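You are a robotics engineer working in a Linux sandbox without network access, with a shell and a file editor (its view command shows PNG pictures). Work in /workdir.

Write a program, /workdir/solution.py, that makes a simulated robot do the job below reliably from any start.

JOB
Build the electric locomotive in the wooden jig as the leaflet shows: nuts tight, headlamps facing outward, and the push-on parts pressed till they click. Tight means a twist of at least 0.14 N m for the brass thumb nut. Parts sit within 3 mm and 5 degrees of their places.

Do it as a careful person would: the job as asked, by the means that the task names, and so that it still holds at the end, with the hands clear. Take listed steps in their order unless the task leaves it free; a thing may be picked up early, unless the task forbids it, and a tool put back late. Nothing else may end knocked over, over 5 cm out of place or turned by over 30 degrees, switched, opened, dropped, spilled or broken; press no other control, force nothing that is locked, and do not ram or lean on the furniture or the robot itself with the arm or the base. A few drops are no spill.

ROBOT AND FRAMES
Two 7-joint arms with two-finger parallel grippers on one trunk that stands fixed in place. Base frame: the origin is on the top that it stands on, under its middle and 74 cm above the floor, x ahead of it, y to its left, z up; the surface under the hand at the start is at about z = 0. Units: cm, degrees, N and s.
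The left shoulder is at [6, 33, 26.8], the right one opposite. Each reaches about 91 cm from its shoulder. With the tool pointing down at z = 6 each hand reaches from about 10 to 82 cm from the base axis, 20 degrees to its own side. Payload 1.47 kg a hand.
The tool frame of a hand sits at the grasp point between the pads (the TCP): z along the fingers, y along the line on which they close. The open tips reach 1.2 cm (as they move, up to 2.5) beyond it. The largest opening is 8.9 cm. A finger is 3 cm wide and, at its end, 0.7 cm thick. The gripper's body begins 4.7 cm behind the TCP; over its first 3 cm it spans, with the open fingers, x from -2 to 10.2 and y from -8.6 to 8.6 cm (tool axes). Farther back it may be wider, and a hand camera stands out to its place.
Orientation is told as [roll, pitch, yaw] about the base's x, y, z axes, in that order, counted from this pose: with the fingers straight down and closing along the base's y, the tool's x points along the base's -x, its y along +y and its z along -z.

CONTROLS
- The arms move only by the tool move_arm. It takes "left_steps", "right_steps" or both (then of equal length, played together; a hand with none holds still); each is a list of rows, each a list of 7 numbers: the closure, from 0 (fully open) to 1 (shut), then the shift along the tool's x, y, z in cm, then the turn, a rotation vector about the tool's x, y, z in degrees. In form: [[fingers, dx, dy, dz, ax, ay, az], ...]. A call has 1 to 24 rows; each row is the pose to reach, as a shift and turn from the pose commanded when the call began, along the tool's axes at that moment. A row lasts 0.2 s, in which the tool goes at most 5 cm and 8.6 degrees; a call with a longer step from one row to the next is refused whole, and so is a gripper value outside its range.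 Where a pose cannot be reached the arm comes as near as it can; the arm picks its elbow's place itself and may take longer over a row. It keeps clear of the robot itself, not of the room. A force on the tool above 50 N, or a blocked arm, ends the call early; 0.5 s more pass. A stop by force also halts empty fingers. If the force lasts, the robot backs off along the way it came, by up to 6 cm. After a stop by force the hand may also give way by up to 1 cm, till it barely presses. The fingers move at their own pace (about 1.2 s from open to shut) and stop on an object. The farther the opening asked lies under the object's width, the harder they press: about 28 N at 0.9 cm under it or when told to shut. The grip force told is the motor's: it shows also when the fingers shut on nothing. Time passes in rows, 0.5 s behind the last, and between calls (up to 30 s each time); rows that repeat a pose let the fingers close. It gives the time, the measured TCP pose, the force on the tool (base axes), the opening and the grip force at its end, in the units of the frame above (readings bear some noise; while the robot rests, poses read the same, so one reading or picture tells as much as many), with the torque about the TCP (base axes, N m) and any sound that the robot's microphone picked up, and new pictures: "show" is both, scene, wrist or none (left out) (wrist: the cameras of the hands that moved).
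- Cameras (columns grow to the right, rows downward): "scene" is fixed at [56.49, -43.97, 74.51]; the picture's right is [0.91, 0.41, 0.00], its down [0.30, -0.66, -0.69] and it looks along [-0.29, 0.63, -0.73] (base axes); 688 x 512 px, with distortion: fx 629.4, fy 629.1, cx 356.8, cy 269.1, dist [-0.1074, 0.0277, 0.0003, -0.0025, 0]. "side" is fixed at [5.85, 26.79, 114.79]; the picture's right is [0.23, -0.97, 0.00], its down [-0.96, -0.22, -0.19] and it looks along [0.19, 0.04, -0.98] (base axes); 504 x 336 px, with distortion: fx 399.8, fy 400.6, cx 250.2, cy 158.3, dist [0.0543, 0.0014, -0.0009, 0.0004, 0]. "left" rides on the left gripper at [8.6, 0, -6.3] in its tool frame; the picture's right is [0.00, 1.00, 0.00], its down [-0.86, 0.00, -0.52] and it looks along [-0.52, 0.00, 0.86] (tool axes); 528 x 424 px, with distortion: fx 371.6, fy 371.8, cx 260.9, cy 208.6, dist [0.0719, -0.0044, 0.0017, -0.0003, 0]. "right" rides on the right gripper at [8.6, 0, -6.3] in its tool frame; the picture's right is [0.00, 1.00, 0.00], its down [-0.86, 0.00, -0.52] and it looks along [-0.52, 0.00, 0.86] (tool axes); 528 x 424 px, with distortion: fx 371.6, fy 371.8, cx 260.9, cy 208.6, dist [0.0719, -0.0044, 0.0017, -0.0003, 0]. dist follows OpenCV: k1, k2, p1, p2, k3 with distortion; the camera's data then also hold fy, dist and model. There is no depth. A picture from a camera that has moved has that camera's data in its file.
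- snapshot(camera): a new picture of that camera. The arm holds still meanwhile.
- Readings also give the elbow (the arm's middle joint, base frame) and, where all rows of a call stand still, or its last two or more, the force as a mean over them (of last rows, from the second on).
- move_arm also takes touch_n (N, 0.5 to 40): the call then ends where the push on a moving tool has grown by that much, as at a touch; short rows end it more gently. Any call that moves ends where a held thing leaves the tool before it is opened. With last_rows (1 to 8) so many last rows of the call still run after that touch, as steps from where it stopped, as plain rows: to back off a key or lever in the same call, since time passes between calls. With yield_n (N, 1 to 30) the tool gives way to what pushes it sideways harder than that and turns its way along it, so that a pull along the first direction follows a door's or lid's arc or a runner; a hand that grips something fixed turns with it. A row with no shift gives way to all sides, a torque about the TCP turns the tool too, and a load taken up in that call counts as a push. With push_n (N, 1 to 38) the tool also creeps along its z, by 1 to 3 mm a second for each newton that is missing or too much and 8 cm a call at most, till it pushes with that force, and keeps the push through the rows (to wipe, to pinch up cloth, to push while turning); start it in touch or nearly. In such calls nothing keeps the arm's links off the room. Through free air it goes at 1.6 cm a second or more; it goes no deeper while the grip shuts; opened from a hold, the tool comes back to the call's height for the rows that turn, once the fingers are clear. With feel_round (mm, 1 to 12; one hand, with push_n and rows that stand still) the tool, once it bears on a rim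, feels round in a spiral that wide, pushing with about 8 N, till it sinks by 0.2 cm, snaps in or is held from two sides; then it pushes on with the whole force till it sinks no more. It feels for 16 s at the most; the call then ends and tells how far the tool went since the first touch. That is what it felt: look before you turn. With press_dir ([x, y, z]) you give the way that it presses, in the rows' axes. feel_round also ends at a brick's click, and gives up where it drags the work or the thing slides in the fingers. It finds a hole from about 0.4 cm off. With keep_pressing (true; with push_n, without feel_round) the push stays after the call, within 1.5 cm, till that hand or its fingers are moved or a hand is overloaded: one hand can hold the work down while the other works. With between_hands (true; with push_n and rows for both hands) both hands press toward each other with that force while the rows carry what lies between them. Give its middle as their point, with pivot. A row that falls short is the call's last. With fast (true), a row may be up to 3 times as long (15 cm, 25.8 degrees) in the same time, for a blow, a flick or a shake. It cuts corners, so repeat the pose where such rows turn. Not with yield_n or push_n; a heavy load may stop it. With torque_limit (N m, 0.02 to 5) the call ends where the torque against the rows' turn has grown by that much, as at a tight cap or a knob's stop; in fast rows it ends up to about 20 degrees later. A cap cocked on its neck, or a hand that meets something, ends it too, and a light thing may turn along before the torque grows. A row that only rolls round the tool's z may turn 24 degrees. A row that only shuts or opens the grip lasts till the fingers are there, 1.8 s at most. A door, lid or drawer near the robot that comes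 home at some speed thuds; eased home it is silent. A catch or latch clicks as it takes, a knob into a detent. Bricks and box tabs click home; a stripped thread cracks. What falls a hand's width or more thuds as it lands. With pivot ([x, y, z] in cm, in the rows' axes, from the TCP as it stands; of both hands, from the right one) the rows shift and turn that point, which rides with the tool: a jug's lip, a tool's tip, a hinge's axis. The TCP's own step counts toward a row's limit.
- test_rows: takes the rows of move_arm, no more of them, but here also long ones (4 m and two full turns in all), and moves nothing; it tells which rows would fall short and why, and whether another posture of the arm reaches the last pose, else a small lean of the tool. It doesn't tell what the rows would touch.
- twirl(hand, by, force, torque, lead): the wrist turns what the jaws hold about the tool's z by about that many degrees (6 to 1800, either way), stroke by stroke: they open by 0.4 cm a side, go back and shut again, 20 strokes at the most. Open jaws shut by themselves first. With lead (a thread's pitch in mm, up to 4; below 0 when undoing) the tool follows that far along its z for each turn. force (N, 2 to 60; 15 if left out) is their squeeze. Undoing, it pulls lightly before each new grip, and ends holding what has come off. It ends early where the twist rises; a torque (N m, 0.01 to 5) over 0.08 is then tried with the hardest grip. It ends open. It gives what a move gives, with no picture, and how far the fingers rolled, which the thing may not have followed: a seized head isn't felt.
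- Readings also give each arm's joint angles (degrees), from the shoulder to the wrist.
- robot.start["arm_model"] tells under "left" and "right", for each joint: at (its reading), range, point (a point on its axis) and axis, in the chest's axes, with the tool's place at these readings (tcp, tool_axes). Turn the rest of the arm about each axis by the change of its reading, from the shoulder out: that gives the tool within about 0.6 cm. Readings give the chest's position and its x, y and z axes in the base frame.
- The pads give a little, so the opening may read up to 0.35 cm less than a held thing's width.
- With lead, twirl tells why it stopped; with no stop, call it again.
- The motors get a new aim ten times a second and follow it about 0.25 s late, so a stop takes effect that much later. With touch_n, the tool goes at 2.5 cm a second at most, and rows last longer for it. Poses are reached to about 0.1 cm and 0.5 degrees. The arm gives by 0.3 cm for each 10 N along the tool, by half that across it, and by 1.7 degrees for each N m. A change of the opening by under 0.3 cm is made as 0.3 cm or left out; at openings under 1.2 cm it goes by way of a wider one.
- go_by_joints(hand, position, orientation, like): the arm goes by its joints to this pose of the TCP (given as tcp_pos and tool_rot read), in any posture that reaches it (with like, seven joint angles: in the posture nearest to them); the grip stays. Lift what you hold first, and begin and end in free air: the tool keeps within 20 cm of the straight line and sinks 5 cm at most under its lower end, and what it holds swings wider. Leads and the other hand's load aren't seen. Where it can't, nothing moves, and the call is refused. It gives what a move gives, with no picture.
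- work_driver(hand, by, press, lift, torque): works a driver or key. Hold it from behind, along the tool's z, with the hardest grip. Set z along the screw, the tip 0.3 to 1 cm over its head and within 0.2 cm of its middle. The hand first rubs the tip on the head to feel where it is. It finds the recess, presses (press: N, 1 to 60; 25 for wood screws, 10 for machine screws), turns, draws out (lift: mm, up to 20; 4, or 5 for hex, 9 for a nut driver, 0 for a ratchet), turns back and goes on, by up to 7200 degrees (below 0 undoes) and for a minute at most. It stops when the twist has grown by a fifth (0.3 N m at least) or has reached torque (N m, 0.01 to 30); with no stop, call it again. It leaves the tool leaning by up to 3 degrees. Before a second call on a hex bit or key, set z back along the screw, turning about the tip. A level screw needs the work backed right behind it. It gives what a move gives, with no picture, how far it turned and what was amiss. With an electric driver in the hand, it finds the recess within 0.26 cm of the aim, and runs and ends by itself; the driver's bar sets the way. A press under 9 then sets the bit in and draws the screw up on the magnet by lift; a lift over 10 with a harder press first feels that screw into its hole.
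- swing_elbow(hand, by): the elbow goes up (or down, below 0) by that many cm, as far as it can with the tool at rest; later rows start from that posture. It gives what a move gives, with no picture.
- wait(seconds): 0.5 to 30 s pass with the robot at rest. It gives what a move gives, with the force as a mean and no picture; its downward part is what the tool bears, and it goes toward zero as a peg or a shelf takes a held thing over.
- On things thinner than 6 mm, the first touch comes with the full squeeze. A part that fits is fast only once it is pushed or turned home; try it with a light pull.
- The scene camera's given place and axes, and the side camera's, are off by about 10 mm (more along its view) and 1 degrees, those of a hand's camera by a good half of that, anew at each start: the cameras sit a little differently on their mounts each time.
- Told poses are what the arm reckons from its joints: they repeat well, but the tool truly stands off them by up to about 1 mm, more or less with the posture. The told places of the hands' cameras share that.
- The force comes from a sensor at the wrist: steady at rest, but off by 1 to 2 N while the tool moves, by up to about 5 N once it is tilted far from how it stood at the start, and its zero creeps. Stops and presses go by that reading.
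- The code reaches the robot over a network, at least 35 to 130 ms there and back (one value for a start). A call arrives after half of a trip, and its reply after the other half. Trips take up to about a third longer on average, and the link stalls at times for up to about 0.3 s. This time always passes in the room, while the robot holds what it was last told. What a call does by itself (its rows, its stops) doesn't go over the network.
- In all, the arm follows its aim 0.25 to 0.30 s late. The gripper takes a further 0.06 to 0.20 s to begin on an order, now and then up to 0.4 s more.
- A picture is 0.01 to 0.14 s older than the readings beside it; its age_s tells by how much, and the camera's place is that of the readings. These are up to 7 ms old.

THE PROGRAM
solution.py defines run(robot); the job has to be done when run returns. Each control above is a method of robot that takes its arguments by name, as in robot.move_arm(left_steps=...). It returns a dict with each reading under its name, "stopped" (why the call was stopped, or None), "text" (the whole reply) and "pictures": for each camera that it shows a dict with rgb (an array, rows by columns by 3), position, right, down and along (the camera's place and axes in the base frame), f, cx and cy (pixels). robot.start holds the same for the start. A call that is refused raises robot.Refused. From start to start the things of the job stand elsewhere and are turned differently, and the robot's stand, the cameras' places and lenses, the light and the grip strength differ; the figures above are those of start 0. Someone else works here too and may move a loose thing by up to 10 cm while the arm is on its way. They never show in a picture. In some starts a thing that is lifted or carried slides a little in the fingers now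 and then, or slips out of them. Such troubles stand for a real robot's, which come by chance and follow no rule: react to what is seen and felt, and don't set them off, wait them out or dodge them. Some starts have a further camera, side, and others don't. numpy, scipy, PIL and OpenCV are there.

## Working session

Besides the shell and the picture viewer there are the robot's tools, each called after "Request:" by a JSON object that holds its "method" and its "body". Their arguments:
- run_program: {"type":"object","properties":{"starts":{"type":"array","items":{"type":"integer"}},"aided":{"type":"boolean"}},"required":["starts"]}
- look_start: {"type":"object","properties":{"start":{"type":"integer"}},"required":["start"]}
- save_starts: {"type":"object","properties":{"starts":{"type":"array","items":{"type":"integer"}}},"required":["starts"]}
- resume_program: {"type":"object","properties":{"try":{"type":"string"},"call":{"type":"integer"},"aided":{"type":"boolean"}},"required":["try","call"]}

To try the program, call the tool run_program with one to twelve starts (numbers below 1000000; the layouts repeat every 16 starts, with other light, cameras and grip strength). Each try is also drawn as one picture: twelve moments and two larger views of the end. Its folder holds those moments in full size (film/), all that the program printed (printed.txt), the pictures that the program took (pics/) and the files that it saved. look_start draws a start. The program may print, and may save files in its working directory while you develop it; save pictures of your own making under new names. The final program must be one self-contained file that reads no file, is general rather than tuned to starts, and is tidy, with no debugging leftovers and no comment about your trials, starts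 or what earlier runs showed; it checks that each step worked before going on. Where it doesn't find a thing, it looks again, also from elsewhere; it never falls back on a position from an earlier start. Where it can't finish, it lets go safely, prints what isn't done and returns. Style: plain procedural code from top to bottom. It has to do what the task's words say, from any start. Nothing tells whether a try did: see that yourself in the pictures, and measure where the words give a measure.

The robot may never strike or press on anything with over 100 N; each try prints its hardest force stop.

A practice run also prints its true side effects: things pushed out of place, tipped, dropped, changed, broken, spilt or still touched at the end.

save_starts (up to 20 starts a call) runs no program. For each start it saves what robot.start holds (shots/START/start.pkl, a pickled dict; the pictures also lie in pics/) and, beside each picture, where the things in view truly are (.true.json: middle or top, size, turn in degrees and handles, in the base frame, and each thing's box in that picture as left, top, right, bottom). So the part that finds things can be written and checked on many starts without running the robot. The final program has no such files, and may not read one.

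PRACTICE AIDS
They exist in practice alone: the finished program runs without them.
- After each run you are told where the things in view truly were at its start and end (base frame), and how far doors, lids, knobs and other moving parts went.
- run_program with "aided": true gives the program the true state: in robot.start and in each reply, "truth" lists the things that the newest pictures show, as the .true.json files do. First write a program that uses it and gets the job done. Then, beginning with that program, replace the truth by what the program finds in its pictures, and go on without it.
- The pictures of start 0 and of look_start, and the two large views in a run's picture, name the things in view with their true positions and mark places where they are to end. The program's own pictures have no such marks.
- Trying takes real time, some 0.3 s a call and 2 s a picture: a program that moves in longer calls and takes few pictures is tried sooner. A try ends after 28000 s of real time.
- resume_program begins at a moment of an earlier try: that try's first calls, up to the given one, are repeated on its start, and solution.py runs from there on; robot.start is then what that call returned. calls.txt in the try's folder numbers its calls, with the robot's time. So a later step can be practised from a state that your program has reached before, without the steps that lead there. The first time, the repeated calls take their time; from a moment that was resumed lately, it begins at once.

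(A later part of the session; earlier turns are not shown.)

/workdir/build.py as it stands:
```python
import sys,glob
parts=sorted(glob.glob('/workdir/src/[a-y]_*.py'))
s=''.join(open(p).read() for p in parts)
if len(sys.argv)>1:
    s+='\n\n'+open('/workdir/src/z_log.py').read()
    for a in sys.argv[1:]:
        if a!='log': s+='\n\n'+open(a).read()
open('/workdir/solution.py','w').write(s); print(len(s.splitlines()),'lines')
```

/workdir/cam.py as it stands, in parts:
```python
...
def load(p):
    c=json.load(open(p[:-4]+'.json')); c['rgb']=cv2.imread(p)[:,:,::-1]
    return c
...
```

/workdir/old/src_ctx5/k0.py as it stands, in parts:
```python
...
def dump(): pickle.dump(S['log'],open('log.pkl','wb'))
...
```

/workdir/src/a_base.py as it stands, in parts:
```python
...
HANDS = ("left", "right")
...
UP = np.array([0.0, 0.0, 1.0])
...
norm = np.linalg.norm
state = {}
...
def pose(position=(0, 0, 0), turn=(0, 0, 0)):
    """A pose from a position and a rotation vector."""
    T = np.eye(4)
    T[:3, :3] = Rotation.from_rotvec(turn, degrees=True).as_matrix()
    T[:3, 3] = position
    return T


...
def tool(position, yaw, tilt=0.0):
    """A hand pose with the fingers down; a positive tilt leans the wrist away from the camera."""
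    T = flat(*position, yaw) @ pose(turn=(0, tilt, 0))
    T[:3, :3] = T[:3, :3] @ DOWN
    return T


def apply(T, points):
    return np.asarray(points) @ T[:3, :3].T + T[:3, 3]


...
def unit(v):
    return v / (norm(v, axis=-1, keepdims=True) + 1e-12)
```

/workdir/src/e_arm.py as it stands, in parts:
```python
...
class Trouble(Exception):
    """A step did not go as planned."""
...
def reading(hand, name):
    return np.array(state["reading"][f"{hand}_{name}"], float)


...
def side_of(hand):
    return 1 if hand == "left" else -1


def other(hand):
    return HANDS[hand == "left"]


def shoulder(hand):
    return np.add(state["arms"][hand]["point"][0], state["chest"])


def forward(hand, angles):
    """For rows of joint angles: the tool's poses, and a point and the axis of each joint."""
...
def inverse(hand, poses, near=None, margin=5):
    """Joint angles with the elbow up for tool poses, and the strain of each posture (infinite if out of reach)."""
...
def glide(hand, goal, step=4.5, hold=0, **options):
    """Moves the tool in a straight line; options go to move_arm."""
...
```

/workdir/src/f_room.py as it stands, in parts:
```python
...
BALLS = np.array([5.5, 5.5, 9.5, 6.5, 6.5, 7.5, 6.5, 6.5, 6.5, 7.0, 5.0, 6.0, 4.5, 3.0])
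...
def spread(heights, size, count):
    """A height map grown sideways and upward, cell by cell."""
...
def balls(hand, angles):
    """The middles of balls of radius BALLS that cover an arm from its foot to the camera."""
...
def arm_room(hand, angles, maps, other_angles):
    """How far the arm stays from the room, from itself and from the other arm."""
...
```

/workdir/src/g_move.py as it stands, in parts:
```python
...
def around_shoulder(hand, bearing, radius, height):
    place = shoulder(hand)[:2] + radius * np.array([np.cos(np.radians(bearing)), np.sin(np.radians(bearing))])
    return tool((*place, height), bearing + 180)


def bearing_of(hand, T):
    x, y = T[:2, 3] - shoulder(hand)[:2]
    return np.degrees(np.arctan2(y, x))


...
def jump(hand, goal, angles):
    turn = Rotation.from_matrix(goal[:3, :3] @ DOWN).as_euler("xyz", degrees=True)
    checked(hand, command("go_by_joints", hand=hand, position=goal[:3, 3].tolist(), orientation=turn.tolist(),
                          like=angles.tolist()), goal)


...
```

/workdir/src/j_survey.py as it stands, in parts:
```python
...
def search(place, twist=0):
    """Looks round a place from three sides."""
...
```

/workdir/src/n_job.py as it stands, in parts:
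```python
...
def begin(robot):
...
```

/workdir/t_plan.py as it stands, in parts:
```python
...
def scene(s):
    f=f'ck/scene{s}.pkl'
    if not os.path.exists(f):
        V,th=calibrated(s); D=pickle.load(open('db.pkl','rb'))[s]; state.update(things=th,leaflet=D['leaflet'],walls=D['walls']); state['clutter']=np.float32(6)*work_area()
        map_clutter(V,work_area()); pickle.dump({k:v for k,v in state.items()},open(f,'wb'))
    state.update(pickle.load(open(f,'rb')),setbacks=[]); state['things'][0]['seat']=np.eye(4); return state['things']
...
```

Request:
{"method": "run_program", "body": {"starts": [0], "aided": true}}

```text
start 0: the program ran to its end; ended at 14 s after 10 calls; force stops 0; side effects: none; picture: runs/020_start0/film.png
truly, at the start (base frame, cm): cast chassis block middle [21.3, 32.6, 2.8], turned -82.0 degrees; red driving wheelset middle [29.3, 45.8, 1.4], turned -105.0 degrees; red driving wheelset middle [34.4, 57.9, 1.4], turned -113.0 degrees; twin-worm motor middle [19.1, 53.9, 1.0], turned 3.0 degrees; black footplate middle [42.7, 9.2, 1.1], turned 91.0 degrees; round ballast disc middle [62.4, 65.9, 0.7], turned -16.0 degrees; round ballast disc middle [49.2, 73.4, 0.7], turned 44.0 degrees; locomotive cab middle [45.4, 32.0, 2.6], turned 32.0 degrees; red bonnet middle [30.3, -6.0, 2.0], turned 168.0 degrees; red bonnet middle [34.2, 15.3, 2.0], turned -21.0 degrees; hook coupling middle [43.9, 41.9, 0.8], turned 41.0 degrees; hook coupling middle [48.5, 53.3, 0.8], turned -127.0 degrees; brass thumb nut middle [10.7, 59.7, 0.6], turned -17.0 degrees; brass thumb nut middle [37.2, 66.0, 0.6], turned 40.0 degrees; green decoder board middle [61.2, 56.5, 0.9], turned 7.0 degrees; small loudspeaker middle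 [15.7, 44.7, 0.7], turned -2.0 degrees
truly, at the end (base frame, cm): cast chassis block middle [21.3, 32.6, 2.8], turned -82.0 degrees; red driving wheelset middle [29.3, 45.8, 1.4], turned -105.0 degrees; red driving wheelset middle [34.4, 57.9, 1.4], turned -113.0 degrees; twin-worm motor middle [19.1, 53.9, 1.0], turned 3.0 degrees; black footplate middle [42.7, 9.2, 1.1], turned 91.0 degrees; round ballast disc middle [62.4, 65.9, 0.7], turned -16.0 degrees; round ballast disc middle [49.2, 73.4, 0.7], turned 44.0 degrees; locomotive cab middle [45.4, 32.0, 2.6], turned 32.0 degrees; red bonnet middle [30.3, -6.0, 2.0], turned 168.0 degrees; red bonnet middle [34.2, 15.3, 2.0], turned -21.0 degrees; hook coupling middle [43.9, 41.9, 0.8], turned 41.0 degrees; hook coupling middle [48.5, 53.3, 0.8], turned -127.0 degrees; brass thumb nut middle [10.7, 59.7, 0.6], turned -17.0 degrees; brass thumb nut middle [37.2, 66.0, 0.6], turned 40.0 degrees; green decoder board middle [61.2, 56.5, 0.9], turned 7.0 degrees; small loudspeaker middle [15.7, 44.7, 0.7], turned -2.0 degrees
right hand would fall short: row 4 (row 4: the arm would meet the robot's body; short by 10.0 cm and 12.0 degrees; no clear posture reaches the last pose from here)", 'right hand would fall short': "row 4 (row 4: the arm would meet the robot's body; short by 10.0 cm and 12.0 degrees; no clear posture reaches the last pose from here)", 'truth': [{'name': 'cast chassis block', 'centre': [21.3, 32.6, 2.8], 'size': [16.8, 2.4, 5.5], 'yaw': -82.0, 'tilt': 0, 'foot_top_z': [0.0, 5.5]}, {'name': 'red driving wheelset', 'centre': [29.3, 45.8, 1.4], 'size': [2.9, 3.9, 2.9], 'yaw': -105.0, 'tilt': 11, 'foot_top_z': [-0.3, 3.1]}, {'name': 'red driving wheelset', 'centre': [34.4, 57.9, 1.4], 'size': [2.9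, 3.9, 2.9], 'yaw': -113.0, 'tilt': 11, 'foot_top_z': [-0.3, 3.1]}, {'name': 'twin-worm motor', 'centre': [19.1, 53.9, 1.0], 'size': [9.0, 1.7, 2.0], 'yaw': 3.0, 'tilt': 0, 'foot_top_z': [0.0, 2.0]}, {'name': 'black footplate', 'centre': [42.7, 9.2, 1.1], 'size': [22.6, 5.8, 2.2], 'yaw': 91.0, 'tilt': 0, 'foot_top_z': [0.0, 2.3]}, {'name': 'round ballast disc', 'centre': [62.4, 65.9, 0.7], 'size': [3.4, 3.4, 1.4], 'yaw': -16.0, 'tilt': 0, 'foot_top_z': [0.0, 1.4]}, {'name': 'round ballast disc', 'centre': [49.2, 73.4, 0.7], 'size': [3.4, 3.4, 1.4], 'yaw': 44.0, 'tilt': 0, 'foot_top_z': [0.0, 1.4]}, {'name': 'locomotive cab', 'centre': [45.4, 32.0, 2.6], 'size': [5.9, 5.6, 5.2], 'yaw': 32.0, 'tilt': 0, 'foot_top_z': [0.0, 5.2]}, {'name': 'red bonnet', 'centre': [30.3, -6.0, 2.0], 'size': [6.2, 4.4, 3.9], 'yaw': 168.0, 'tilt': 0, 'foot_top_z': [0.0, 3.9]}, {'name': 'red bonnet', 'centre': [34.2, 15.3, 2.0], 'size': [6.2, 4.4, 3.9], 'yaw': -21.0, 'tilt': 0, 'foot_top_z': [0.0, 3.9]}, {'name': 'hook coupling', 'centre': [43.9, 41.9, 0.8], 'size': [2.4, 1.2, 1.5], 'yaw': 41.0, 'tilt': 0, 'foot_top_z': [0.0, 1.5]}, {'name': 'hook coupling', 'centre': [48.5, 53.3, 0.8], 'size': [2.4, 1.2, 1.5], 'yaw': -127.0, 'tilt': 0, 'foot_top_z': [0.0, 1.5]}, {'name': 'brass thumb nut', 'centre': [10.7, 59.7, 0.6], 'size': [2.2, 2.2, 1.1], 'yaw': -17.0, 'tilt': 0, 'foot_top_z': [0.0, 1.1]}, {'name': 'brass thumb nut', 'centre': [37.2, 66.0, 0.6], 'size': [2.2, 2.2, 1.1], 'yaw': 40.0, 'tilt': 0, 'foot_top_z': [0.0, 1.1]}, {'name': 'green decoder board', 'centre': [61.2, 56.5, 0.9], 'size': [2.6, 4.1, 1.7], 'yaw': 7.0, 'tilt': 0, 'foot_top_z': [0.0, 1.7]}, {'name': 'small loudspeaker', 'centre': [15.7, 44.7, 0.7], 'size': [2.2, 2.2, 1.4], 'yaw': -2.0, 'tilt': 0, 'foot_top_z': [0.0, 1.4]}]}
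```

```bash
cd /workdir && sed "s/, 'truth'.*//" runs/020_start0/printed.txt | cut -c1-620 | head -40
```

```text
{'stopped': None, 'text': 'right hand would fall short: row 10, 11, 12, 13, 14, 15, 16, 17, 18, 19, 20, 21, 22 (row 10: the arm would meet the other arm; short by 0.4 cm and 0.0 degrees; no clear posture reaches the last pose from here)', 'right hand would fall short': 'row 10, 11, 12, 13, 14, 15, 16, 17, 18, 19, 20, 21, 22 (row 10: the arm would meet the other arm; short by 0.4 cm and 0.0 degrees; no clear posture reaches the last pose from here)'
{'stopped': None, 'text': 'right hand would fall short: row 1, 2, 3 (row 1: the arm would meet the other arm; short by 4.0 cm and 0.0 degrees; no clear posture reaches the last pose from here)', 'right hand would fall short': 'row 1, 2, 3 (row 1: the arm would meet the other arm; short by 4.0 cm and 0.0 degrees; no clear posture reaches the last pose from here)'
time_s: 12.3
left_tcp_pos: [17.42, 57.5, 49.98]
left_tool_rot: [-0.1, 0.2, -115.1]
left_ft_force: [0.1, -0.1, -0.1]
left_ft_torque: [0.02, 0.01, 0.0]
left_opening: 8.88
left_gripper_force: 0.0
left_joint angles: [-65.0, -29.2, 0.0, 97.8, -0.1, 111.2, -0.1]
left_elbow: [1.89, 24.19, 54.9]
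right_tcp_pos: [19.76, 17.63, 25.03]
right_tool_rot: [0.0, -0.2, -100.0]
right_ft_force: [-0.2, 0.4, -0.7]
right_ft_torque: [-0.05, -0.02, 0.0]
right_opening: 8.88
right_gripper_force: 0.0
right_joint angles: [71.4, 9.9, 3.7, 101.1, -0.7, 69.2, -4.7]
right_elbow: [8.9, -23.22, 54.82]
right hand out of reach, approached as far as the arm can: row 3 (row 3: the arm would meet the other arm; short by 3.6 cm and 0.0 degrees)
right joints allow a turn about the tool's z of: [0.0, -10.0]
chest position: [0.02, -0.01, 26.8]
chest axes: [[1.0, 0.0, 0.0], [0.0, 1.0, 0.0], [0.0, 0.0, 1.0]]
time_s: 13.7
left_tcp_pos: [17.43, 57.46, 49.99]
left_tool_rot: [-0.1, 0.1, -115.1]
left_ft_force: [0.0, 0.0, 0.0]
left_ft_torque: [0.0, 0.0, 0.0]
left_opening: 8.88
left_gripper_force: 0.0
left_joint angles: [-64.9, -29.2, 0.0, 97.8, 0.0, 111.2, 0.0]
left_elbow: [1.89, 24.19, 54.9]
right_tcp_pos: [18.0, 7.97, 24.92]
right_tool_rot: [0.0, 0.0, -100.0]
right_ft_force: [0.0, 0.3, -0.1]
right_ft_torq
{'stopped': None, 'text': "right hand would fall short: row 4 (row 4: the arm would meet the robot's body; short by 4.8 cm and 0.0 degrees; no clear posture reaches the last pose from here)", 'right hand would fall short': "row 4 (row 4: the arm would meet the robot's body; short by 4.8 cm and 0.0 degrees; no clear posture reaches the last pose from here)"
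{'stopped': None, 'text': "right hand would fall short: row 4 (row 4: the arm would meet the robot's body; short by 10.0 cm and 12.0 degrees; no clear posture reaches the last pose from here)", 'right hand would fall short': "row 4 (row 4: the arm would meet the robot's body; short by 10.0 cm and 12.0 degrees; no clear posture reaches the last pose from here)"
```

```bash
cd /workdir && cat > x_c.py <<'E'
def run(robot):
    begin(robot); state['walls']=(60,56); rng=np.random.default_rng(_os.getpid()); U=rng.uniform; data=[]
    def go(hand,T):
        q,st=inverse(hand,T)
        if not np.isfinite(st[0]): raise Trouble('ik')
        jump(hand,T,q[0])
    for hand in HANDS: go(hand,around_shoulder(hand, 0, 33, 33))
    t0=_time.time()
    while _time.time()-t0<420:
        hand=HANDS[rng.integers(2)]; o=other(hand); s=side_of(hand)
        try:
            go(hand,around_shoulder(hand,0,33,33)); go(o,around_shoulder(o,-s*U(-5,20 if o=='left' else 60),U(25,38),U(30,50)))
            for k in range(7):
                what=rng.choice(['other','other','own','own','post'])
                c={'other':shoulder(o)[:2],'own':shoulder(hand)[:2],'post':np.zeros(2)}[what]
                ang=np.radians({'other':s*U(15,75),'own':-s*U(-20,85),'post':s*U(-20,70)}[what])
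                p=c+(34 if what=='own' else 27)*np.array([np.cos(ang),np.sin(ang)]); z=U(9,20)
                T=tool((*p,z),bearing_of(hand,pose((*p,0)))+180+U(-150,150),rng.choice([0,0,U(-35,50)]))
                q,st=inverse(hand,T)
                if not np.isfinite(st[0]) or arm_room(hand,q,(None,spread(np.zeros((128,200),np.float32),1.0,14)),reading(o,'joint angles'))[0]<3: continue
                try: jump(hand,T,q[0])
                except Refusal: data.append(('refused',hand,q[0],reading(o,'joint angles'),'')); continue
                G=T.copy(); G[:2,3]=c+U(-3,3,2)
                r=glide(hand,G,step=3.0)
                data.append((what,hand,reading(hand,'joint angles'),reading(o,'joint angles'),str(r['stopped'])+' '.join(l for l in r['text'].split('\n') if 'short' in l)))
                glide(hand,T)
        except Trouble as e: pass
        _pickle.dump(data,open('self.pkl','wb'))
    print(len(data))
E
python build.py x_c.py
```

```text
2209 lines
```

Request:
{"method": "run_program", "body": {"starts": [0,2,9,10,12,14], "aided": true}}

```text
start 0: the program ran to its end; ended at 342 s after 145 calls; force stops 0; side effects: none; picture: runs/021_start0/film.png
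truly, at the start (base frame, cm): cast chassis block middle [21.3, 32.6, 2.8], turned -82.0 degrees; red driving wheelset middle [29.3, 45.8, 1.4], turned -105.0 degrees; red driving wheelset middle [34.4, 57.9, 1.4], turned -113.0 degrees; twin-worm motor middle [19.1, 53.9, 1.0], turned 3.0 degrees; black footplate middle [42.7, 9.2, 1.1], turned 91.0 degrees; round ballast disc middle [62.4, 65.9, 0.7], turned -16.0 degrees; round ballast disc middle [49.2, 73.4, 0.7], turned 44.0 degrees; locomotive cab middle [45.4, 32.0, 2.6], turned 32.0 degrees; red bonnet middle [30.3, -6.0, 2.0], turned 168.0 degrees; red bonnet middle [34.2, 15.3, 2.0], turned -21.0 degrees; hook coupling middle [43.9, 41.9, 0.8], turned 41.0 degrees; hook coupling middle [48.5, 53.3, 0.8], turned -127.0 degrees; brass thumb nut middle [10.7, 59.7, 0.6], turned -17.0 degrees; brass thumb nut middle [37.2, 66.0, 0.6], turned 40.0 degrees; green decoder board middle [61.2, 56.5, 0.9], turned 7.0 degrees; small loudspeaker middle [15.7, 44.7, 0.7], turned -2.0 degrees
truly, at the end (base frame, cm): cast chassis block middle [21.3, 32.6, 2.8], turned -82.0 degrees; red driving wheelset middle [29.3, 45.8, 1.4], turned -105.0 degrees; red driving wheelset middle [34.4, 57.9, 1.4], turned -113.0 degrees; twin-worm motor middle [19.1, 53.9, 1.0], turned 3.0 degrees; black footplate middle [42.7, 9.2, 1.1], turned 91.0 degrees; round ballast disc middle [62.4, 65.9, 0.7], turned -16.0 degrees; round ballast disc middle [49.2, 73.4, 0.7], turned 44.0 degrees; locomotive cab middle [45.4, 32.0, 2.6], turned 32.0 degrees; red bonnet middle [30.3, -6.0, 2.0], turned 168.0 degrees; red bonnet middle [34.2, 15.3, 2.0], turned -21.0 degrees; hook coupling middle [43.9, 41.9, 0.8], turned 41.0 degrees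; hook coupling middle [48.5, 53.3, 0.8], turned -127.0 degrees; brass thumb nut middle [10.7, 59.7, 0.6], turned -17.0 degrees; brass thumb nut middle [37.2, 66.0, 0.6], turned 40.0 degrees; green decoder board middle [61.2, 56.5, 0.9], turned 7.0 degrees; small loudspeaker middle [15.7, 44.7, 0.7], turned -2.0 degrees
43

start 2: the program ran to its end; ended at 351 s after 156 calls; force stops 0; side effects: none; picture: runs/021_start2/film.png
truly, at the start (base frame, cm): cast chassis block middle [38.8, 43.6, 2.8], turned 112.0 degrees; red driving wheelset middle [30.6, 49.8, 1.4], turned -77.0 degrees; red driving wheelset middle [23.7, 50.6, 1.4], turned -89.0 degrees; twin-worm motor middle [11.0, 51.3, 1.0], turned 88.0 degrees; black footplate middle [43.1, 18.1, 1.1], turned -96.0 degrees; round ballast disc middle [13.7, 61.3, 0.7], turned 42.0 degrees; round ballast disc middle [47.0, 46.2, 0.7], turned 86.0 degrees; locomotive cab middle [23.3, 32.3, 2.6], turned 110.0 degrees; red bonnet middle [33.1, 16.7, 2.0], turned 131.0 degrees; red bonnet middle [25.7, 3.7, 2.0], turned -122.0 degrees; hook coupling middle [25.8, 38.6, 0.8], turned -168.0 degrees; hook coupling middle [28.0, 44.6, 0.8], turned -44.0 degrees; brass thumb nut middle [47.3, 53.7, 0.6], turned 20.0 degrees; brass thumb nut middle [50.9, 73.6, 0.6], turned 46.0 degrees; green decoder board middle [26.5, 59.8, 0.9], turned -105.0 degrees; small loudspeaker middle [47.3, 64.8, 0.7], turned -87.0 degrees
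truly, at the end (base frame, cm): cast chassis block middle [38.8, 43.6, 2.8], turned 112.0 degrees; red driving wheelset middle [30.6, 49.8, 1.4], turned -77.0 degrees; red driving wheelset middle [23.7, 50.6, 1.4], turned -89.0 degrees; twin-worm motor middle [11.0, 51.3, 1.0], turned 88.0 degrees; black footplate middle [43.1, 18.1, 1.1], turned -96.0 degrees; round ballast disc middle [13.7, 61.3, 0.7], turned 42.0 degrees; round ballast disc middle [47.0, 46.2, 0.7], turned 86.0 degrees; locomotive cab middle [23.3, 32.3, 2.6], turned 110.0 degrees; red bonnet middle [33.1, 16.7, 2.0], turned 131.0 degrees; red bonnet middle [25.7, 3.7, 2.0], turned -122.0 degrees; hook coupling middle [25.8, 38.6, 0.8], turned -168.0 degrees; hook coupling middle [28.0, 44.6, 0.8], turned -44.0 degrees; brass thumb nut middle [47.3, 53.7, 0.6], turned 20.0 degrees; brass thumb nut middle [50.9, 73.6, 0.6], turned 46.0 degrees; green decoder board middle [26.5, 59.8, 0.9], turned -105.0 degrees; small loudspeaker middle [47.3, 64.8, 0.7], turned -87.0 degrees
46

start 9: the program ran to its end; ended at 374 s after 176 calls; force stops 0; side effects: none; picture: runs/021_start9/film.png
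truly, at the start (base frame, cm): cast chassis block middle [10.3, 57.4, 2.8], turned -39.0 degrees; red driving wheelset middle [25.2, 64.0, 1.4], turned -87.0 degrees; red driving wheelset middle [17.2, 70.7, 1.4], turned -77.0 degrees; twin-worm motor middle [64.5, 83.4, 1.0], turned -85.0 degrees; black footplate middle [39.5, 38.8, 1.1], turned -110.0 degrees; round ballast disc middle [40.1, 89.0, 0.7], turned 44.0 degrees; round ballast disc middle [61.8, 71.8, 0.7], turned -37.0 degrees; locomotive cab middle [41.0, 58.3, 2.6], turned -73.0 degrees; red bonnet middle [22.2, 6.7, 2.0], turned 178.0 degrees; red bonnet middle [33.4, 13.3, 2.0], turned -38.0 degrees; hook coupling middle [23.9, 46.6, 0.8], turned 57.0 degrees; hook coupling middle [40.0, 75.6, 0.8], turned 130.0 degrees; brass thumb nut middle [53.5, 80.4, 0.6], turned -67.0 degrees; brass thumb nut middle [46.2, 67.8, 0.6], turned -162.0 degrees; green decoder board middle [40.3, 68.8, 0.9], turned 162.0 degrees; small loudspeaker middle [27.1, 58.5, 0.7], turned -113.0 degrees
truly, at the end (base frame, cm): cast chassis block middle [10.3, 57.4, 2.8], turned -39.0 degrees; red driving wheelset middle [25.2, 64.0, 1.4], turned -87.0 degrees; red driving wheelset middle [17.2, 70.7, 1.4], turned -77.0 degrees; twin-worm motor middle [64.5, 83.4, 1.0], turned -85.0 degrees; black footplate middle [39.5, 38.8, 1.1], turned -110.0 degrees; round ballast disc middle [40.1, 89.0, 0.7], turned 44.0 degrees; round ballast disc middle [61.8, 71.8, 0.7], turned -37.0 degrees; locomotive cab middle [41.0, 58.3, 2.6], turned -73.0 degrees; red bonnet middle [22.2, 6.7, 2.0], turned 178.0 degrees; red bonnet middle [33.4, 13.3, 2.0], turned -38.0 degrees; hook coupling middle [23.9, 46.6, 0.8], turned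 57.0 degrees; hook coupling middle [40.0, 75.6, 0.8], turned 130.0 degrees; brass thumb nut middle [53.5, 80.4, 0.6], turned -67.0 degrees; brass thumb nut middle [46.2, 67.8, 0.6], turned -162.0 degrees; green decoder board middle [40.3, 68.8, 0.9], turned 162.0 degrees; small loudspeaker middle [27.1, 58.5, 0.7], turned -113.0 degrees
52

start 10: the program ran to its end; ended at 364 s after 167 calls; force stops 0; side effects: none; picture: runs/021_start10/film.png
truly, at the start (base frame, cm): cast chassis block middle [38.7, 27.1, 2.8], turned -84.0 degrees; red driving wheelset middle [30.5, 30.1, 1.4], turned -91.0 degrees; red driving wheelset middle [24.5, 40.9, 1.4], turned -131.0 degrees; twin-worm motor middle [17.2, 17.2, 1.0], turned -125.0 degrees; black footplate middle [38.8, 4.9, 1.1], turned -93.0 degrees; round ballast disc middle [41.9, 51.0, 0.7], turned 44.0 degrees; round ballast disc middle [23.6, 58.6, 0.7], turned 118.0 degrees; locomotive cab middle [4.1, 12.8, 2.6], turned 121.0 degrees; red bonnet middle [26.1, -26.3, 2.0], turned -25.0 degrees; red bonnet middle [17.3, -9.1, 2.0], turned -37.0 degrees; hook coupling middle [29.5, -0.1, 0.8], turned 119.0 degrees; hook coupling middle [30.9, 34.5, 0.8], turned 3.0 degrees; brass thumb nut middle [21.6, 30.7, 0.6], turned -158.0 degrees; brass thumb nut middle [18.6, 42.5, 0.6], turned -75.0 degrees; green decoder board middle [27.2, 47.3, 0.9], turned -112.0 degrees; small loudspeaker middle [41.0, 44.2, 0.7], turned 77.0 degrees
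truly, at the end (base frame, cm): cast chassis block middle [38.7, 27.1, 2.8], turned -84.0 degrees; red driving wheelset middle [30.5, 30.1, 1.4], turned -91.0 degrees; red driving wheelset middle [24.5, 40.9, 1.4], turned -131.0 degrees; twin-worm motor middle [17.2, 17.2, 1.0], turned -125.0 degrees; black footplate middle [38.8, 4.9, 1.1], turned -93.0 degrees; round ballast disc middle [41.9, 51.0, 0.7], turned 44.0 degrees; round ballast disc middle [23.6, 58.6, 0.7], turned 118.0 degrees; locomotive cab middle [4.1, 12.8, 2.6], turned 121.0 degrees; red bonnet middle [26.1, -26.3, 2.0], turned -25.0 degrees; red bonnet middle [17.3, -9.1, 2.0], turned -37.0 degrees; hook coupling middle [29.5, -0.1, 0.8], turned 119.0 degrees; hook coupling middle [30.9, 34.5, 0.8], turned 3.0 degrees; brass thumb nut middle [21.6, 30.7, 0.6], turned -158.0 degrees; brass thumb nut middle [18.6, 42.5, 0.6], turned -75.0 degrees; green decoder board middle [27.2, 47.3, 0.9], turned -112.0 degrees; small loudspeaker middle [41.0, 44.2, 0.7], turned 77.0 degrees
49

start 12: the program ran to its end; ended at 380 s after 156 calls; force stops 0; side effects: none; picture: runs/021_start12/film.png
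truly, at the start (base frame, cm): cast chassis block middle [42.5, 14.0, 2.8], turned 131.0 degrees; red driving wheelset middle [17.7, 29.0, 1.4], turned -80.0 degrees; red driving wheelset middle [23.8, 25.0, 1.4], turned -80.0 degrees; twin-worm motor middle [42.9, 49.6, 1.0], turned 1.0 degrees; black footplate middle [40.2, -5.3, 1.1], turned -173.0 degrees; round ballast disc middle [59.4, 39.3, 0.7], turned 113.0 degrees; round ballast disc middle [11.6, 46.9, 0.7], turned -123.0 degrees; locomotive cab middle [45.6, -22.4, 2.6], turned -130.0 degrees; red bonnet middle [22.7, -6.7, 2.0], turned -148.0 degrees; red bonnet middle [34.5, -34.2, 2.0], turned 108.0 degrees; hook coupling middle [25.1, 12.4, 0.8], turned -44.0 degrees; hook coupling middle [46.2, 27.6, 0.8], turned 5.0 degrees; brass thumb nut middle [36.1, 24.8, 0.6], turned -168.0 degrees; brass thumb nut middle [24.2, 36.9, 0.6], turned -37.0 degrees; green decoder board middle [38.5, 32.2, 0.9], turned -110.0 degrees; small loudspeaker middle [21.0, 15.9, 0.7], turned -83.0 degrees
truly, at the end (base frame, cm): cast chassis block middle [42.5, 14.0, 2.8], turned 131.0 degrees; red driving wheelset middle [17.7, 29.0, 1.4], turned -80.0 degrees; red driving wheelset middle [23.8, 25.0, 1.4], turned -80.0 degrees; twin-worm motor middle [42.9, 49.6, 1.0], turned 1.0 degrees; black footplate middle [40.2, -5.3, 1.1], turned -173.0 degrees; round ballast disc middle [59.4, 39.3, 0.7], turned 113.0 degrees; locomotive cab middle [45.6, -22.4, 2.6], turned -130.0 degrees; red bonnet middle [22.7, -6.7, 2.0], turned -148.0 degrees; red bonnet middle [34.5, -34.2, 2.0], turned 108.0 degrees; hook coupling middle [25.1, 12.4, 0.8], turned -44.0 degrees; hook coupling middle [46.2, 27.6, 0.8], turned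 5.0 degrees; brass thumb nut middle [36.1, 24.8, 0.6], turned -168.0 degrees; brass thumb nut middle [24.2, 36.9, 0.6], turned -37.0 degrees; green decoder board middle [38.5, 32.2, 0.9], turned -110.0 degrees; small loudspeaker middle [21.0, 15.9, 0.7], turned -83.0 degrees; grey cab roof middle [23.7, -26.3, 1.4], turned 72.0 degrees
46

start 14: the program ran to its end; ended at 349 s after 156 calls; force stops 0; side effects: none; picture: runs/021_start14/film.png
truly, at the start (base frame, cm): cast chassis block middle [40.3, 23.7, 2.8], turned 70.0 degrees; red driving wheelset middle [31.1, 21.9, 1.4], turned -83.0 degrees; red driving wheelset middle [29.4, 34.9, 1.4], turned -94.0 degrees; twin-worm motor middle [23.6, 32.2, 1.0], turned -82.0 degrees; black footplate middle [44.5, -5.4, 1.1], turned 91.0 degrees; round ballast disc middle [43.0, 37.0, 0.7], turned -146.0 degrees; round ballast disc middle [60.8, 35.6, 0.7], turned 145.0 degrees; locomotive cab middle [16.7, -21.2, 2.6], turned 179.0 degrees; red bonnet middle [36.0, -15.9, 2.0], turned 138.0 degrees; red bonnet middle [13.7, 1.2, 2.0], turned 118.0 degrees; hook coupling middle [51.0, 34.2, 0.8], turned -74.0 degrees; hook coupling middle [21.6, 7.6, 0.8], turned -89.0 degrees; brass thumb nut middle [51.3, 27.4, 0.6], turned 98.0 degrees; brass thumb nut middle [18.3, 18.4, 0.6], turned 11.0 degrees; green decoder board middle [36.4, 43.7, 0.9], turned -126.0 degrees; small loudspeaker middle [47.3, 17.8, 0.7], turned -20.0 degrees
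truly, at the end (base frame, cm): cast chassis block middle [40.3, 23.7, 2.8], turned 70.0 degrees; red driving wheelset middle [31.1, 21.9, 1.4], turned -83.0 degrees; red driving wheelset middle [29.4, 34.9, 1.4], turned -94.0 degrees; twin-worm motor middle [23.6, 32.2, 1.0], turned -82.0 degrees; black footplate middle [44.5, -5.4, 1.1], turned 91.0 degrees; round ballast disc middle [43.0, 37.0, 0.7], turned -146.0 degrees; round ballast disc middle [60.8, 35.6, 0.7], turned 145.0 degrees; locomotive cab middle [16.7, -21.2, 2.6], turned 179.0 degrees; red bonnet middle [36.0, -15.9, 2.0], turned 138.0 degrees; red bonnet middle [13.7, 1.2, 2.0], turned 118.0 degrees; hook coupling middle [51.0, 34.2, 0.8], turned -74.0 degrees; hook coupling middle [21.6, 7.6, 0.8], turned -89.0 degrees; brass thumb nut middle [51.3, 27.4, 0.6], turned 98.0 degrees; brass thumb nut middle [18.3, 18.4, 0.6], turned 11.0 degrees; green decoder board middle [36.4, 43.7, 0.9], turned -126.0 degrees; small loudspeaker middle [47.3, 17.8, 0.7], turned -20.0 degrees
46
```

```bash
cd /workdir && cat > t_self.py <<'E'
exec(open('t_plan.py').read().split("if __name__")[0])
scene(0); D=[d for f in glob.glob('runs/021_*/self.pkl') for d in pickle.load(open(f,'rb'))]
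def why(d):
    m=re.search(r'the arm would meet ([^;]*);',d[4]); return m.group(1) if m else d[4][:60]
from collections import Counter
if __name__=='__main__':
  print(Counter((d[0],why(d)) for d in D))
  for what in ('other','own','post'):
   for w in sorted({why(d) for d in D if d[0]==what}):
    R=[]
    for d in D:
        if d[0]!=what or why(d)!=w or 'fall' in w: continue
        own=balls(d[1],d[2])[0]; o=balls(other(d[1]),d[3])[0]
        if what=='other': M=norm(own[:,None]-o,axis=-1)-BALLS[:,None]-BALLS; M[:3]=99
        elif what=='own': M=norm(own[:,None]-own,axis=-1)-BALLS[:,None]-BALLS; M[:8]=99; M[:,4:]=99
        else: M=(np.hypot(own[:,0],own[:,1])-BALLS)[:,None]
        i,j=np.unravel_index(M.argmin(),M.shape); R.append((i,j,M.min()))
    R=np.array(R); print(what,w,len(R))
    for k in sorted({(a,b) for a,b,_ in R}): print('  ',np.int32(k),np.sort(R[(R[:,0]==k[0])&(R[:,1]==k[1]),2]).round(1)[::1].tolist().__repr__()[:170])
E
python t_self.py
```

```text
Counter({(np.str_('other'), 'the other arm'): 124, (np.str_('own'), "the robot's body"): 105, (np.str_('post'), "the robot's body"): 32, (np.str_('own'), 'Noneleft hand out of reach, approached as far as the arm can'): 7, (np.str_('own'), 'Noneright hand out of reach, approached as far as the arm ca'): 6, (np.str_('other'), "the robot's body"): 5, (np.str_('post'), 'None'): 3})
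other the other arm 124
   [9 2] [-1.6, -1.5, -0.2, 0.1, 1.0, 1.3, 1.6, 1.9, 2.7, 2.7, 2.9, 2.9, 2.9, 3.5, 3.6, 3.8]
   [ 9 11] [-2.0]
   [10  2] [-2.4, -1.2, 1.0, 1.4, 3.0]
   [11  2] [-1.9, -1.8, -1.5, -1.3, -1.3, -1.2, -1.1, -0.7, -0.7, -0.4, -0.4, -0.4, -0.4, 0.0, 0.1, 0.1, 0.2, 0.2, 0.4, 0.5, 0.6, 0.7, 0.7, 0.8, 0.9, 1.1, 1.5, 1.6, 1.8, 1.8, 1.8, 1
   [12  2] [-2.6]
   [13  2] [-3.5, -3.3, -3.3, -2.4, -1.6, -1.5, -1.5, -1.1, -0.9, -0.8, -0.5, -0.4, -0.2, -0.0, 0.4, 0.5, 0.7, 0.8, 0.9, 0.9, 0.9, 1.0, 1.3, 1.4, 1.6, 1.6, 1.8, 1.9, 1.9, 2.1, 2.2, 
other the robot's body 5
   [10  2] [-0.1]
   [11  2] [1.5]
   [13  2] [-1.6, -0.2, 0.2]
own Noneleft hand out of reach, approached as far as the arm can 7
   [8 2] [-2.8, -2.7, -2.7, -2.7, -2.7, -2.7, -2.6]
own Noneright hand out of reach, approached as far as the arm ca 6
   [8 2] [-2.7, -2.7, -2.7, -2.7, -2.7, -2.6]
own the robot's body 105
   [8 2] [-2.8, -2.8, -2.7, -2.7, -2.7, -2.7, -2.7, -2.7, -2.7, -2.7, -2.7, -2.7, -2.7, -2.7, -2.7, -2.7, -2.7, -2.7, -2.7, -2.7, -2.7, -2.7, -2.7, -2.7, -2.7, -2.7, -2.7, -2.7, -
   [11  2] [-3.2, -3.2, -3.2, -3.2, -3.2, -3.0, -2.9, -2.9, -2.9, -2.9, -2.9, -2.8, -2.8, -2.7, -2.7, -2.7, -2.7, -2.6, -2.6, -2.6, -2.4, -2.3, -2.2, -2.1, -1.6, -1.6, -1.6, -1.5, -
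   [12  1] [-1.3]
   [12  2] [-0.7]
   [13  2] [-4.3, -3.5, -3.4, -3.3, -3.1, -3.1, -2.9, -2.9, -1.2, -0.9, -0.7, -0.2, -0.0]
post None 3
   [9 0] [-4.0, -3.5]
   [12  0] [-2.6]
post the robot's body 32
   [7 0] [1.4]
   [9 0] [-5.4, -4.5, -4.3, -3.8, -3.7, -3.6, -3.5, -3.2, -3.2, -3.1, -2.7, -2.7, -1.8, -1.5, -1.1, -1.0, -1.0, -0.9, -0.9, -0.4, -0.4, -0.2, -0.2, 0.3, 0.3, 0.5]
   [12  0] [-0.6]
   [13  0] [-2.1, -1.1, -0.3, -0.3]
```

```bash
cd /workdir && cat > t.py <<'E'
exec(open('t_self.py').read().split("if __name__=='__main__':\n  print(Counter")[0])
O=[d for d in D if why(d)=='the other arm']
R=[]
for d in O:
    own=balls(d[1],d[2])[0]; T,J,A=forward(other(d[1]),d[3]); o=balls(other(d[1]),d[3])[0]
    M=norm(own[:,None]-o,axis=-1)-BALLS[:,None]-BALLS; M[:3]=99; i,j=np.unravel_index(M.argmin(),M.shape)
    v=own[i]-J[0,0]; lat=A[0,1]; fw=np.cross(lat,UP)
    Tt=forward(d[1],d[2])[0][0]; u=Tt[:3,:3].T@unit(-v)
    R.append((i,j,M.min(),np.degrees(np.arctan2(v@lat,v@fw)),v[2],np.degrees(np.arctan2(u[1],u[0])),d[1]=='left',d[3][1]))
R=np.array(R)
for i in (9,11,13):
    S=R[R[:,0]==i]; S=S[np.argsort(S[:,2])]; print(i); print(S[::max(1,len(S)//14),2:].round(0).astype(int).T); print(S[-3:,2])
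E
python t.py
```

```text
9
[[  -2   -2   -2    0    0    1    1    2    2    3    3    3    3    3    4    4    4]
 [ -15  -42  -49   54  -57  -60  -70  -67  -68  -67  -71  -91   82   56   74   75   74]
 [  11    6   11    7    7    8    6    8    8    7    7    7    8    8    8    8    8]
 [-121  128 -170 -129 -102  164 -140 -112 -129  -74  -99  -53  -62  -91   66   97   86]
 [   0    0    0    1    0    0    0    0    0    0    0    0    1    1    1    1    1]
 [ -39  -42  -28  -22  -44  -39  -26  -17  -28  -38  -33  -42  -29  -21  -19  -27  -33]]
[3.55 3.65 3.79]
11
[[  -2   -1   -1    0    0    1    1    2    2    2    2    3    3    4    4    5]
 [ -25  -41  -41  -49  -45  -49   59   62  -61  -64  -73   65  -46   80  -88  -56]
 [  -5    0    2   -3   -2   -1    0   -3    1   -5   -1   -6    0   -4   -5    2]
 [ 166 -105  161 -102 -117 -158 -166  120 -154  173 -124  134  -69   78 -153  -60]
 [   0    0    0    0    0    0    1    1    0    0    0    1    0    1    0    0]
 [ -23  -29  -29  -20  -27  -39  -39  -32  -13  -23  -22  -21  -33  -32  -28  -26]]
[4.73 6.56 6.9 ]
13
[[ -4  -3  -2  -1  -1  -1   0   0   1   1   1   1   2   2   2   2   2   3   4]
 [-22 -25 -46  60 -50 -64 -57  89  43  61  65 -69 -63  89 -70 -73 -77 -80 116]
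 [ -2  -4  -4  -7  -1  -8  -3  -8  -9   1  -5  -5  -2  -6   0   0  -2   4  -7]
 [-36 -17  -9 -11  42 -29  27 -64  52 -15  -5  25  79   7 -41  29 -23  82 -80]
 [  0   0   0   1   0   0   0   1   1   1   1   0   0   1   0   0   0   0   1]
 [-20 -23 -26 -22 -20 -33 -17 -38 -19 -22 -22 -29 -26 -21 -29 -29 -25 -33 -20]]
[3.51 3.6  4.07]
```

```bash
cd /workdir && cat > t.py <<'E'
exec(open('t_self.py').read().split("if __name__=='__main__':\n  print(Counter")[0])
from scipy.optimize import least_squares
def prep(L,own):
    out=[]
    for d in L:
        T,J,A=forward(d[1],d[2]); T2,J2,A2=(T,J,A) if own else forward(other(d[1]),d[3]); out.append((T[0],J[0],J2[0],A2[0],side_of(d[1] if own else other(d[1]))))
    return out
O=prep([d for d in D if why(d)=='the other arm'],False); W=prep([d for d in D if why(d)=="the robot's body" and d[0]=='own'],True)
def gaps(p,S,full=False):
    a,b,rs,r0,r24,r16,r9,rk,ky,rc,rw,r2,rcol=p; out=[]
    for T,J,J2,A2,s in S:
        P=np.vstack([apply(T,[(0,0,-24),(0,0,-16),(0,0,-9),(0,ky,-6),(0,-ky,-6),(9,0,-8),(0,0,-2)]),J[4]]); r=np.array([r24,r16,r9,rk,rk,rc,r2,rw])
        up=unit(J2[2]-J2[0])
        Q=np.array([J2[0]+a*A2[1],J2[0]-b*A2[1],J2[0]-12*UP,J2[0]-20*UP,J2[0]+14*up]); q=np.array([rs,r0,rcol,rcol,6.5])
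        M=norm(P[:,None]-Q,axis=-1)-r[:,None]-q; out.append((M.min(),*np.unravel_index(M.argmin(),M.shape)))
    return np.array(out) if full else np.array(out)[:,0]
p0=np.array([4,4,8,8,7,5,6,3.5,5,3,6.5,4.5,6.5])
f=least_squares(lambda p:np.r_[gaps(p,O),.3*(p-p0)],p0); print(f.x); G=gaps(f.x,O,True); print(np.percentile(G[:,0],[0,5,25,50,75,95,100]),Counter(map(tuple,G[:,1:].astype(int).tolist())))
G=gaps(f.x,W,True); print(np.percentile(G[:,0],[0,5,25,50,75,95,100]))
for k in sorted(set(map(tuple,G[:,1:].astype(int).tolist()))): print(k,np.percentile(G[(G[:,1]==k[0])&(G[:,2]==k[1]),0],[0,50,90,100]),((G[:,1]==k[0])&(G[:,2]==k[1])).sum())
q=np.array([d[2] for d in D if d[0]=='own']); print(np.percentile(q[:,3],[0,5,25,50,75,100]))
E
python t.py
```

```text
[8.52 7.14 5.39 6.23 6.33 4.3  5.45 2.31 6.43 2.11 6.5  4.92 7.3 ]
[-1.14 -0.79 -0.37 -0.02  0.35  0.87  1.4 ] Counter({(2, 1): 30, (5, 1): 20, (2, 0): 15, (1, 0): 12, (1, 1): 9, (4, 1): 8, (5, 0): 7, (0, 1): 5, (6, 2): 4, (3, 0): 3, (4, 0): 3, (5, 2): 2, (0, 0): 2, (3, 1): 2, (4, 2): 1, (3, 2): 1})
[-4.45 -3.55 -1.74  0.38  1.11  2.8   4.12]
(1, 0) [-4.11 -4.11 -4.11 -4.11] 1
(2, 1) [0.53 0.53 0.53 0.53] 1
(3, 0) [-2.1   0.98  1.89  2.11] 3
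(3, 1) [-0.03  0.69  3.16  3.38] 10
(3, 2) [-1.03  0.46  1.52  2.32] 13
(4, 0) [2.38 2.38 2.38 2.38] 1
(4, 1) [0.01 1.97 3.38 4.12] 7
(4, 2) [-0.3   0.92  1.48  1.5 ] 11
(5, 0) [0.71 1.62 1.92 1.99] 3
(5, 1) [-2.79 -0.2   2.53  2.83] 12
(6, 2) [-3.55  0.59  1.73  2.06] 20
(7, 0) [-4.45 -2.96 -1.76 -1.15] 6
(7, 1) [-4.23 -2.41 -1.41 -0.23] 17
[161.2  168.93 173.72 178.95 181.2  181.4 ]
```

```bash
cd /workdir && cat > t.py <<'E'
exec(open('t_self.py').read().split("if __name__=='__main__':\n  print(Counter")[0])
from scipy.optimize import least_squares
L=[d for d in D if why(d)=="the robot's body" and d[0]=='own' and d[2][3]<179.5]
L.append((0,'right',np.array([5,-27,-7,171,11,71,16.]),0))
print(len(L))
S=[(forward(d[1],d[2])[0][0],forward(d[1],d[2])[1][0],forward(d[1],d[2])[2][0]) for d in L]
def gaps(p,full=False):
    r24,r16,r9,rk,ky,kz,rc,r2,R0,R1,R2,a=p; out=[]
    for T,J,A in S:
        P=apply(T,[(0,0,-24),(0,0,-16),(0,0,-9),(0,ky,kz),(0,-ky,kz),(9,0,-8),(0,0,-2)]); r=np.array([r24,r16,r9,rk,rk,rc,r2])
        Q=np.array([J[0]+a*A[1],J[0]-a*A[1],J[0]-6*UP,J[0]-12*UP,J[0]-17*UP,J[0]-22*UP]); q=np.array([R0,R0,R1,R2,R2,R2])
        M=norm(P[:,None]-Q,axis=-1)-r[:,None]-q; out.append((M.min(),*np.unravel_index(M.argmin(),M.shape)))
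    return np.array(out) if full else np.array(out)[:,0]
p0=np.array([6.3,4.5,5.5,2.5,6.4,-6,2.5,4.5,6,7,7.3,5])
f=least_squares(lambda p:np.r_[gaps(p),.3*(p-p0)],p0); print(f.x); G=gaps(f.x,True); print(np.percentile(G[:,0],[0,5,25,50,75,95,100]),Counter(map(tuple,G[:,1:].astype(int).tolist())),G[-1])
R=[]
for (T,J,A),d,g in zip(S,L,G):
    own=balls(d[1],d[2])[0]; M=norm(own[8:,None]-own[:4],axis=-1)-BALLS[8:,None]-BALLS[:4]
    R.append((M.min(),norm(T[:2,3]-J[0,:2]),T[2,3],np.degrees(np.arcsin(T[2,0])),d[2][3],d[2][6],g[0]))
R=np.array(R); R=R[np.argsort(-R[:,0])]; print(R[:14].round(1)); print(R[-1])
E
python t.py
```

```text
62
[ 6.3   4.5   5.61  3.07  5.92 -4.1   1.73  3.24  7.03  5.75  6.16  1.83]
[-0.95 -0.72 -0.28 -0.04  0.34  0.83  1.54] Counter({(3, 1): 9, (3, 0): 8, (2, 0): 7, (3, 2): 6, (4, 1): 5, (2, 1): 5, (4, 2): 5, (5, 1): 4, (6, 3): 3, (4, 0): 2, (5, 0): 2, (4, 3): 2, (3, 3): 2, (6, 2): 1, (3, 4): 1}) [1.17 3.   4.  ]
[[   2.4   11.3    8.   -37.2  171.    16.     1.2]
 [   0.4   15.9   19.7    0.1  169.5  -93.3    0.3]
 [   0.4   15.8   20.    -0.1  169.   -91.8    0.3]
 [   0.3   15.7   19.5    0.   169.8   80.     0.4]
 [   0.2   13.2   15.8   38.   169.1  142.5   -0. ]
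 [  -0.    15.    19.9   -6.3  168.5   63.8    0.1]
 [  -0.    12.2   11.8   47.1  168.4 -157.9   -0.7]
 [  -0.1   15.4   18.2   -0.   172.4  -98.8    0.5]
 [  -0.1   16.3   18.    39.5  174.2 -119.3    0.4]
 [  -0.2   15.3   18.3   -0.1  172.3   91.7    0.4]
 [  -0.2   12.6   12.3   32.1  173.8 -147.1   -0.6]
 [  -0.4   15.1   19.5   -0.1  170.4 -116.     0.2]
 [  -0.5   16.3   19.3  -17.8  174.7  103.6    0.6]
 [  -0.5   13.4   15.4   22.6  173.2 -135.4   -0. ]]
[  -4.32   12.88   17.54   -0.1   173.7  -110.     -0.69]
```

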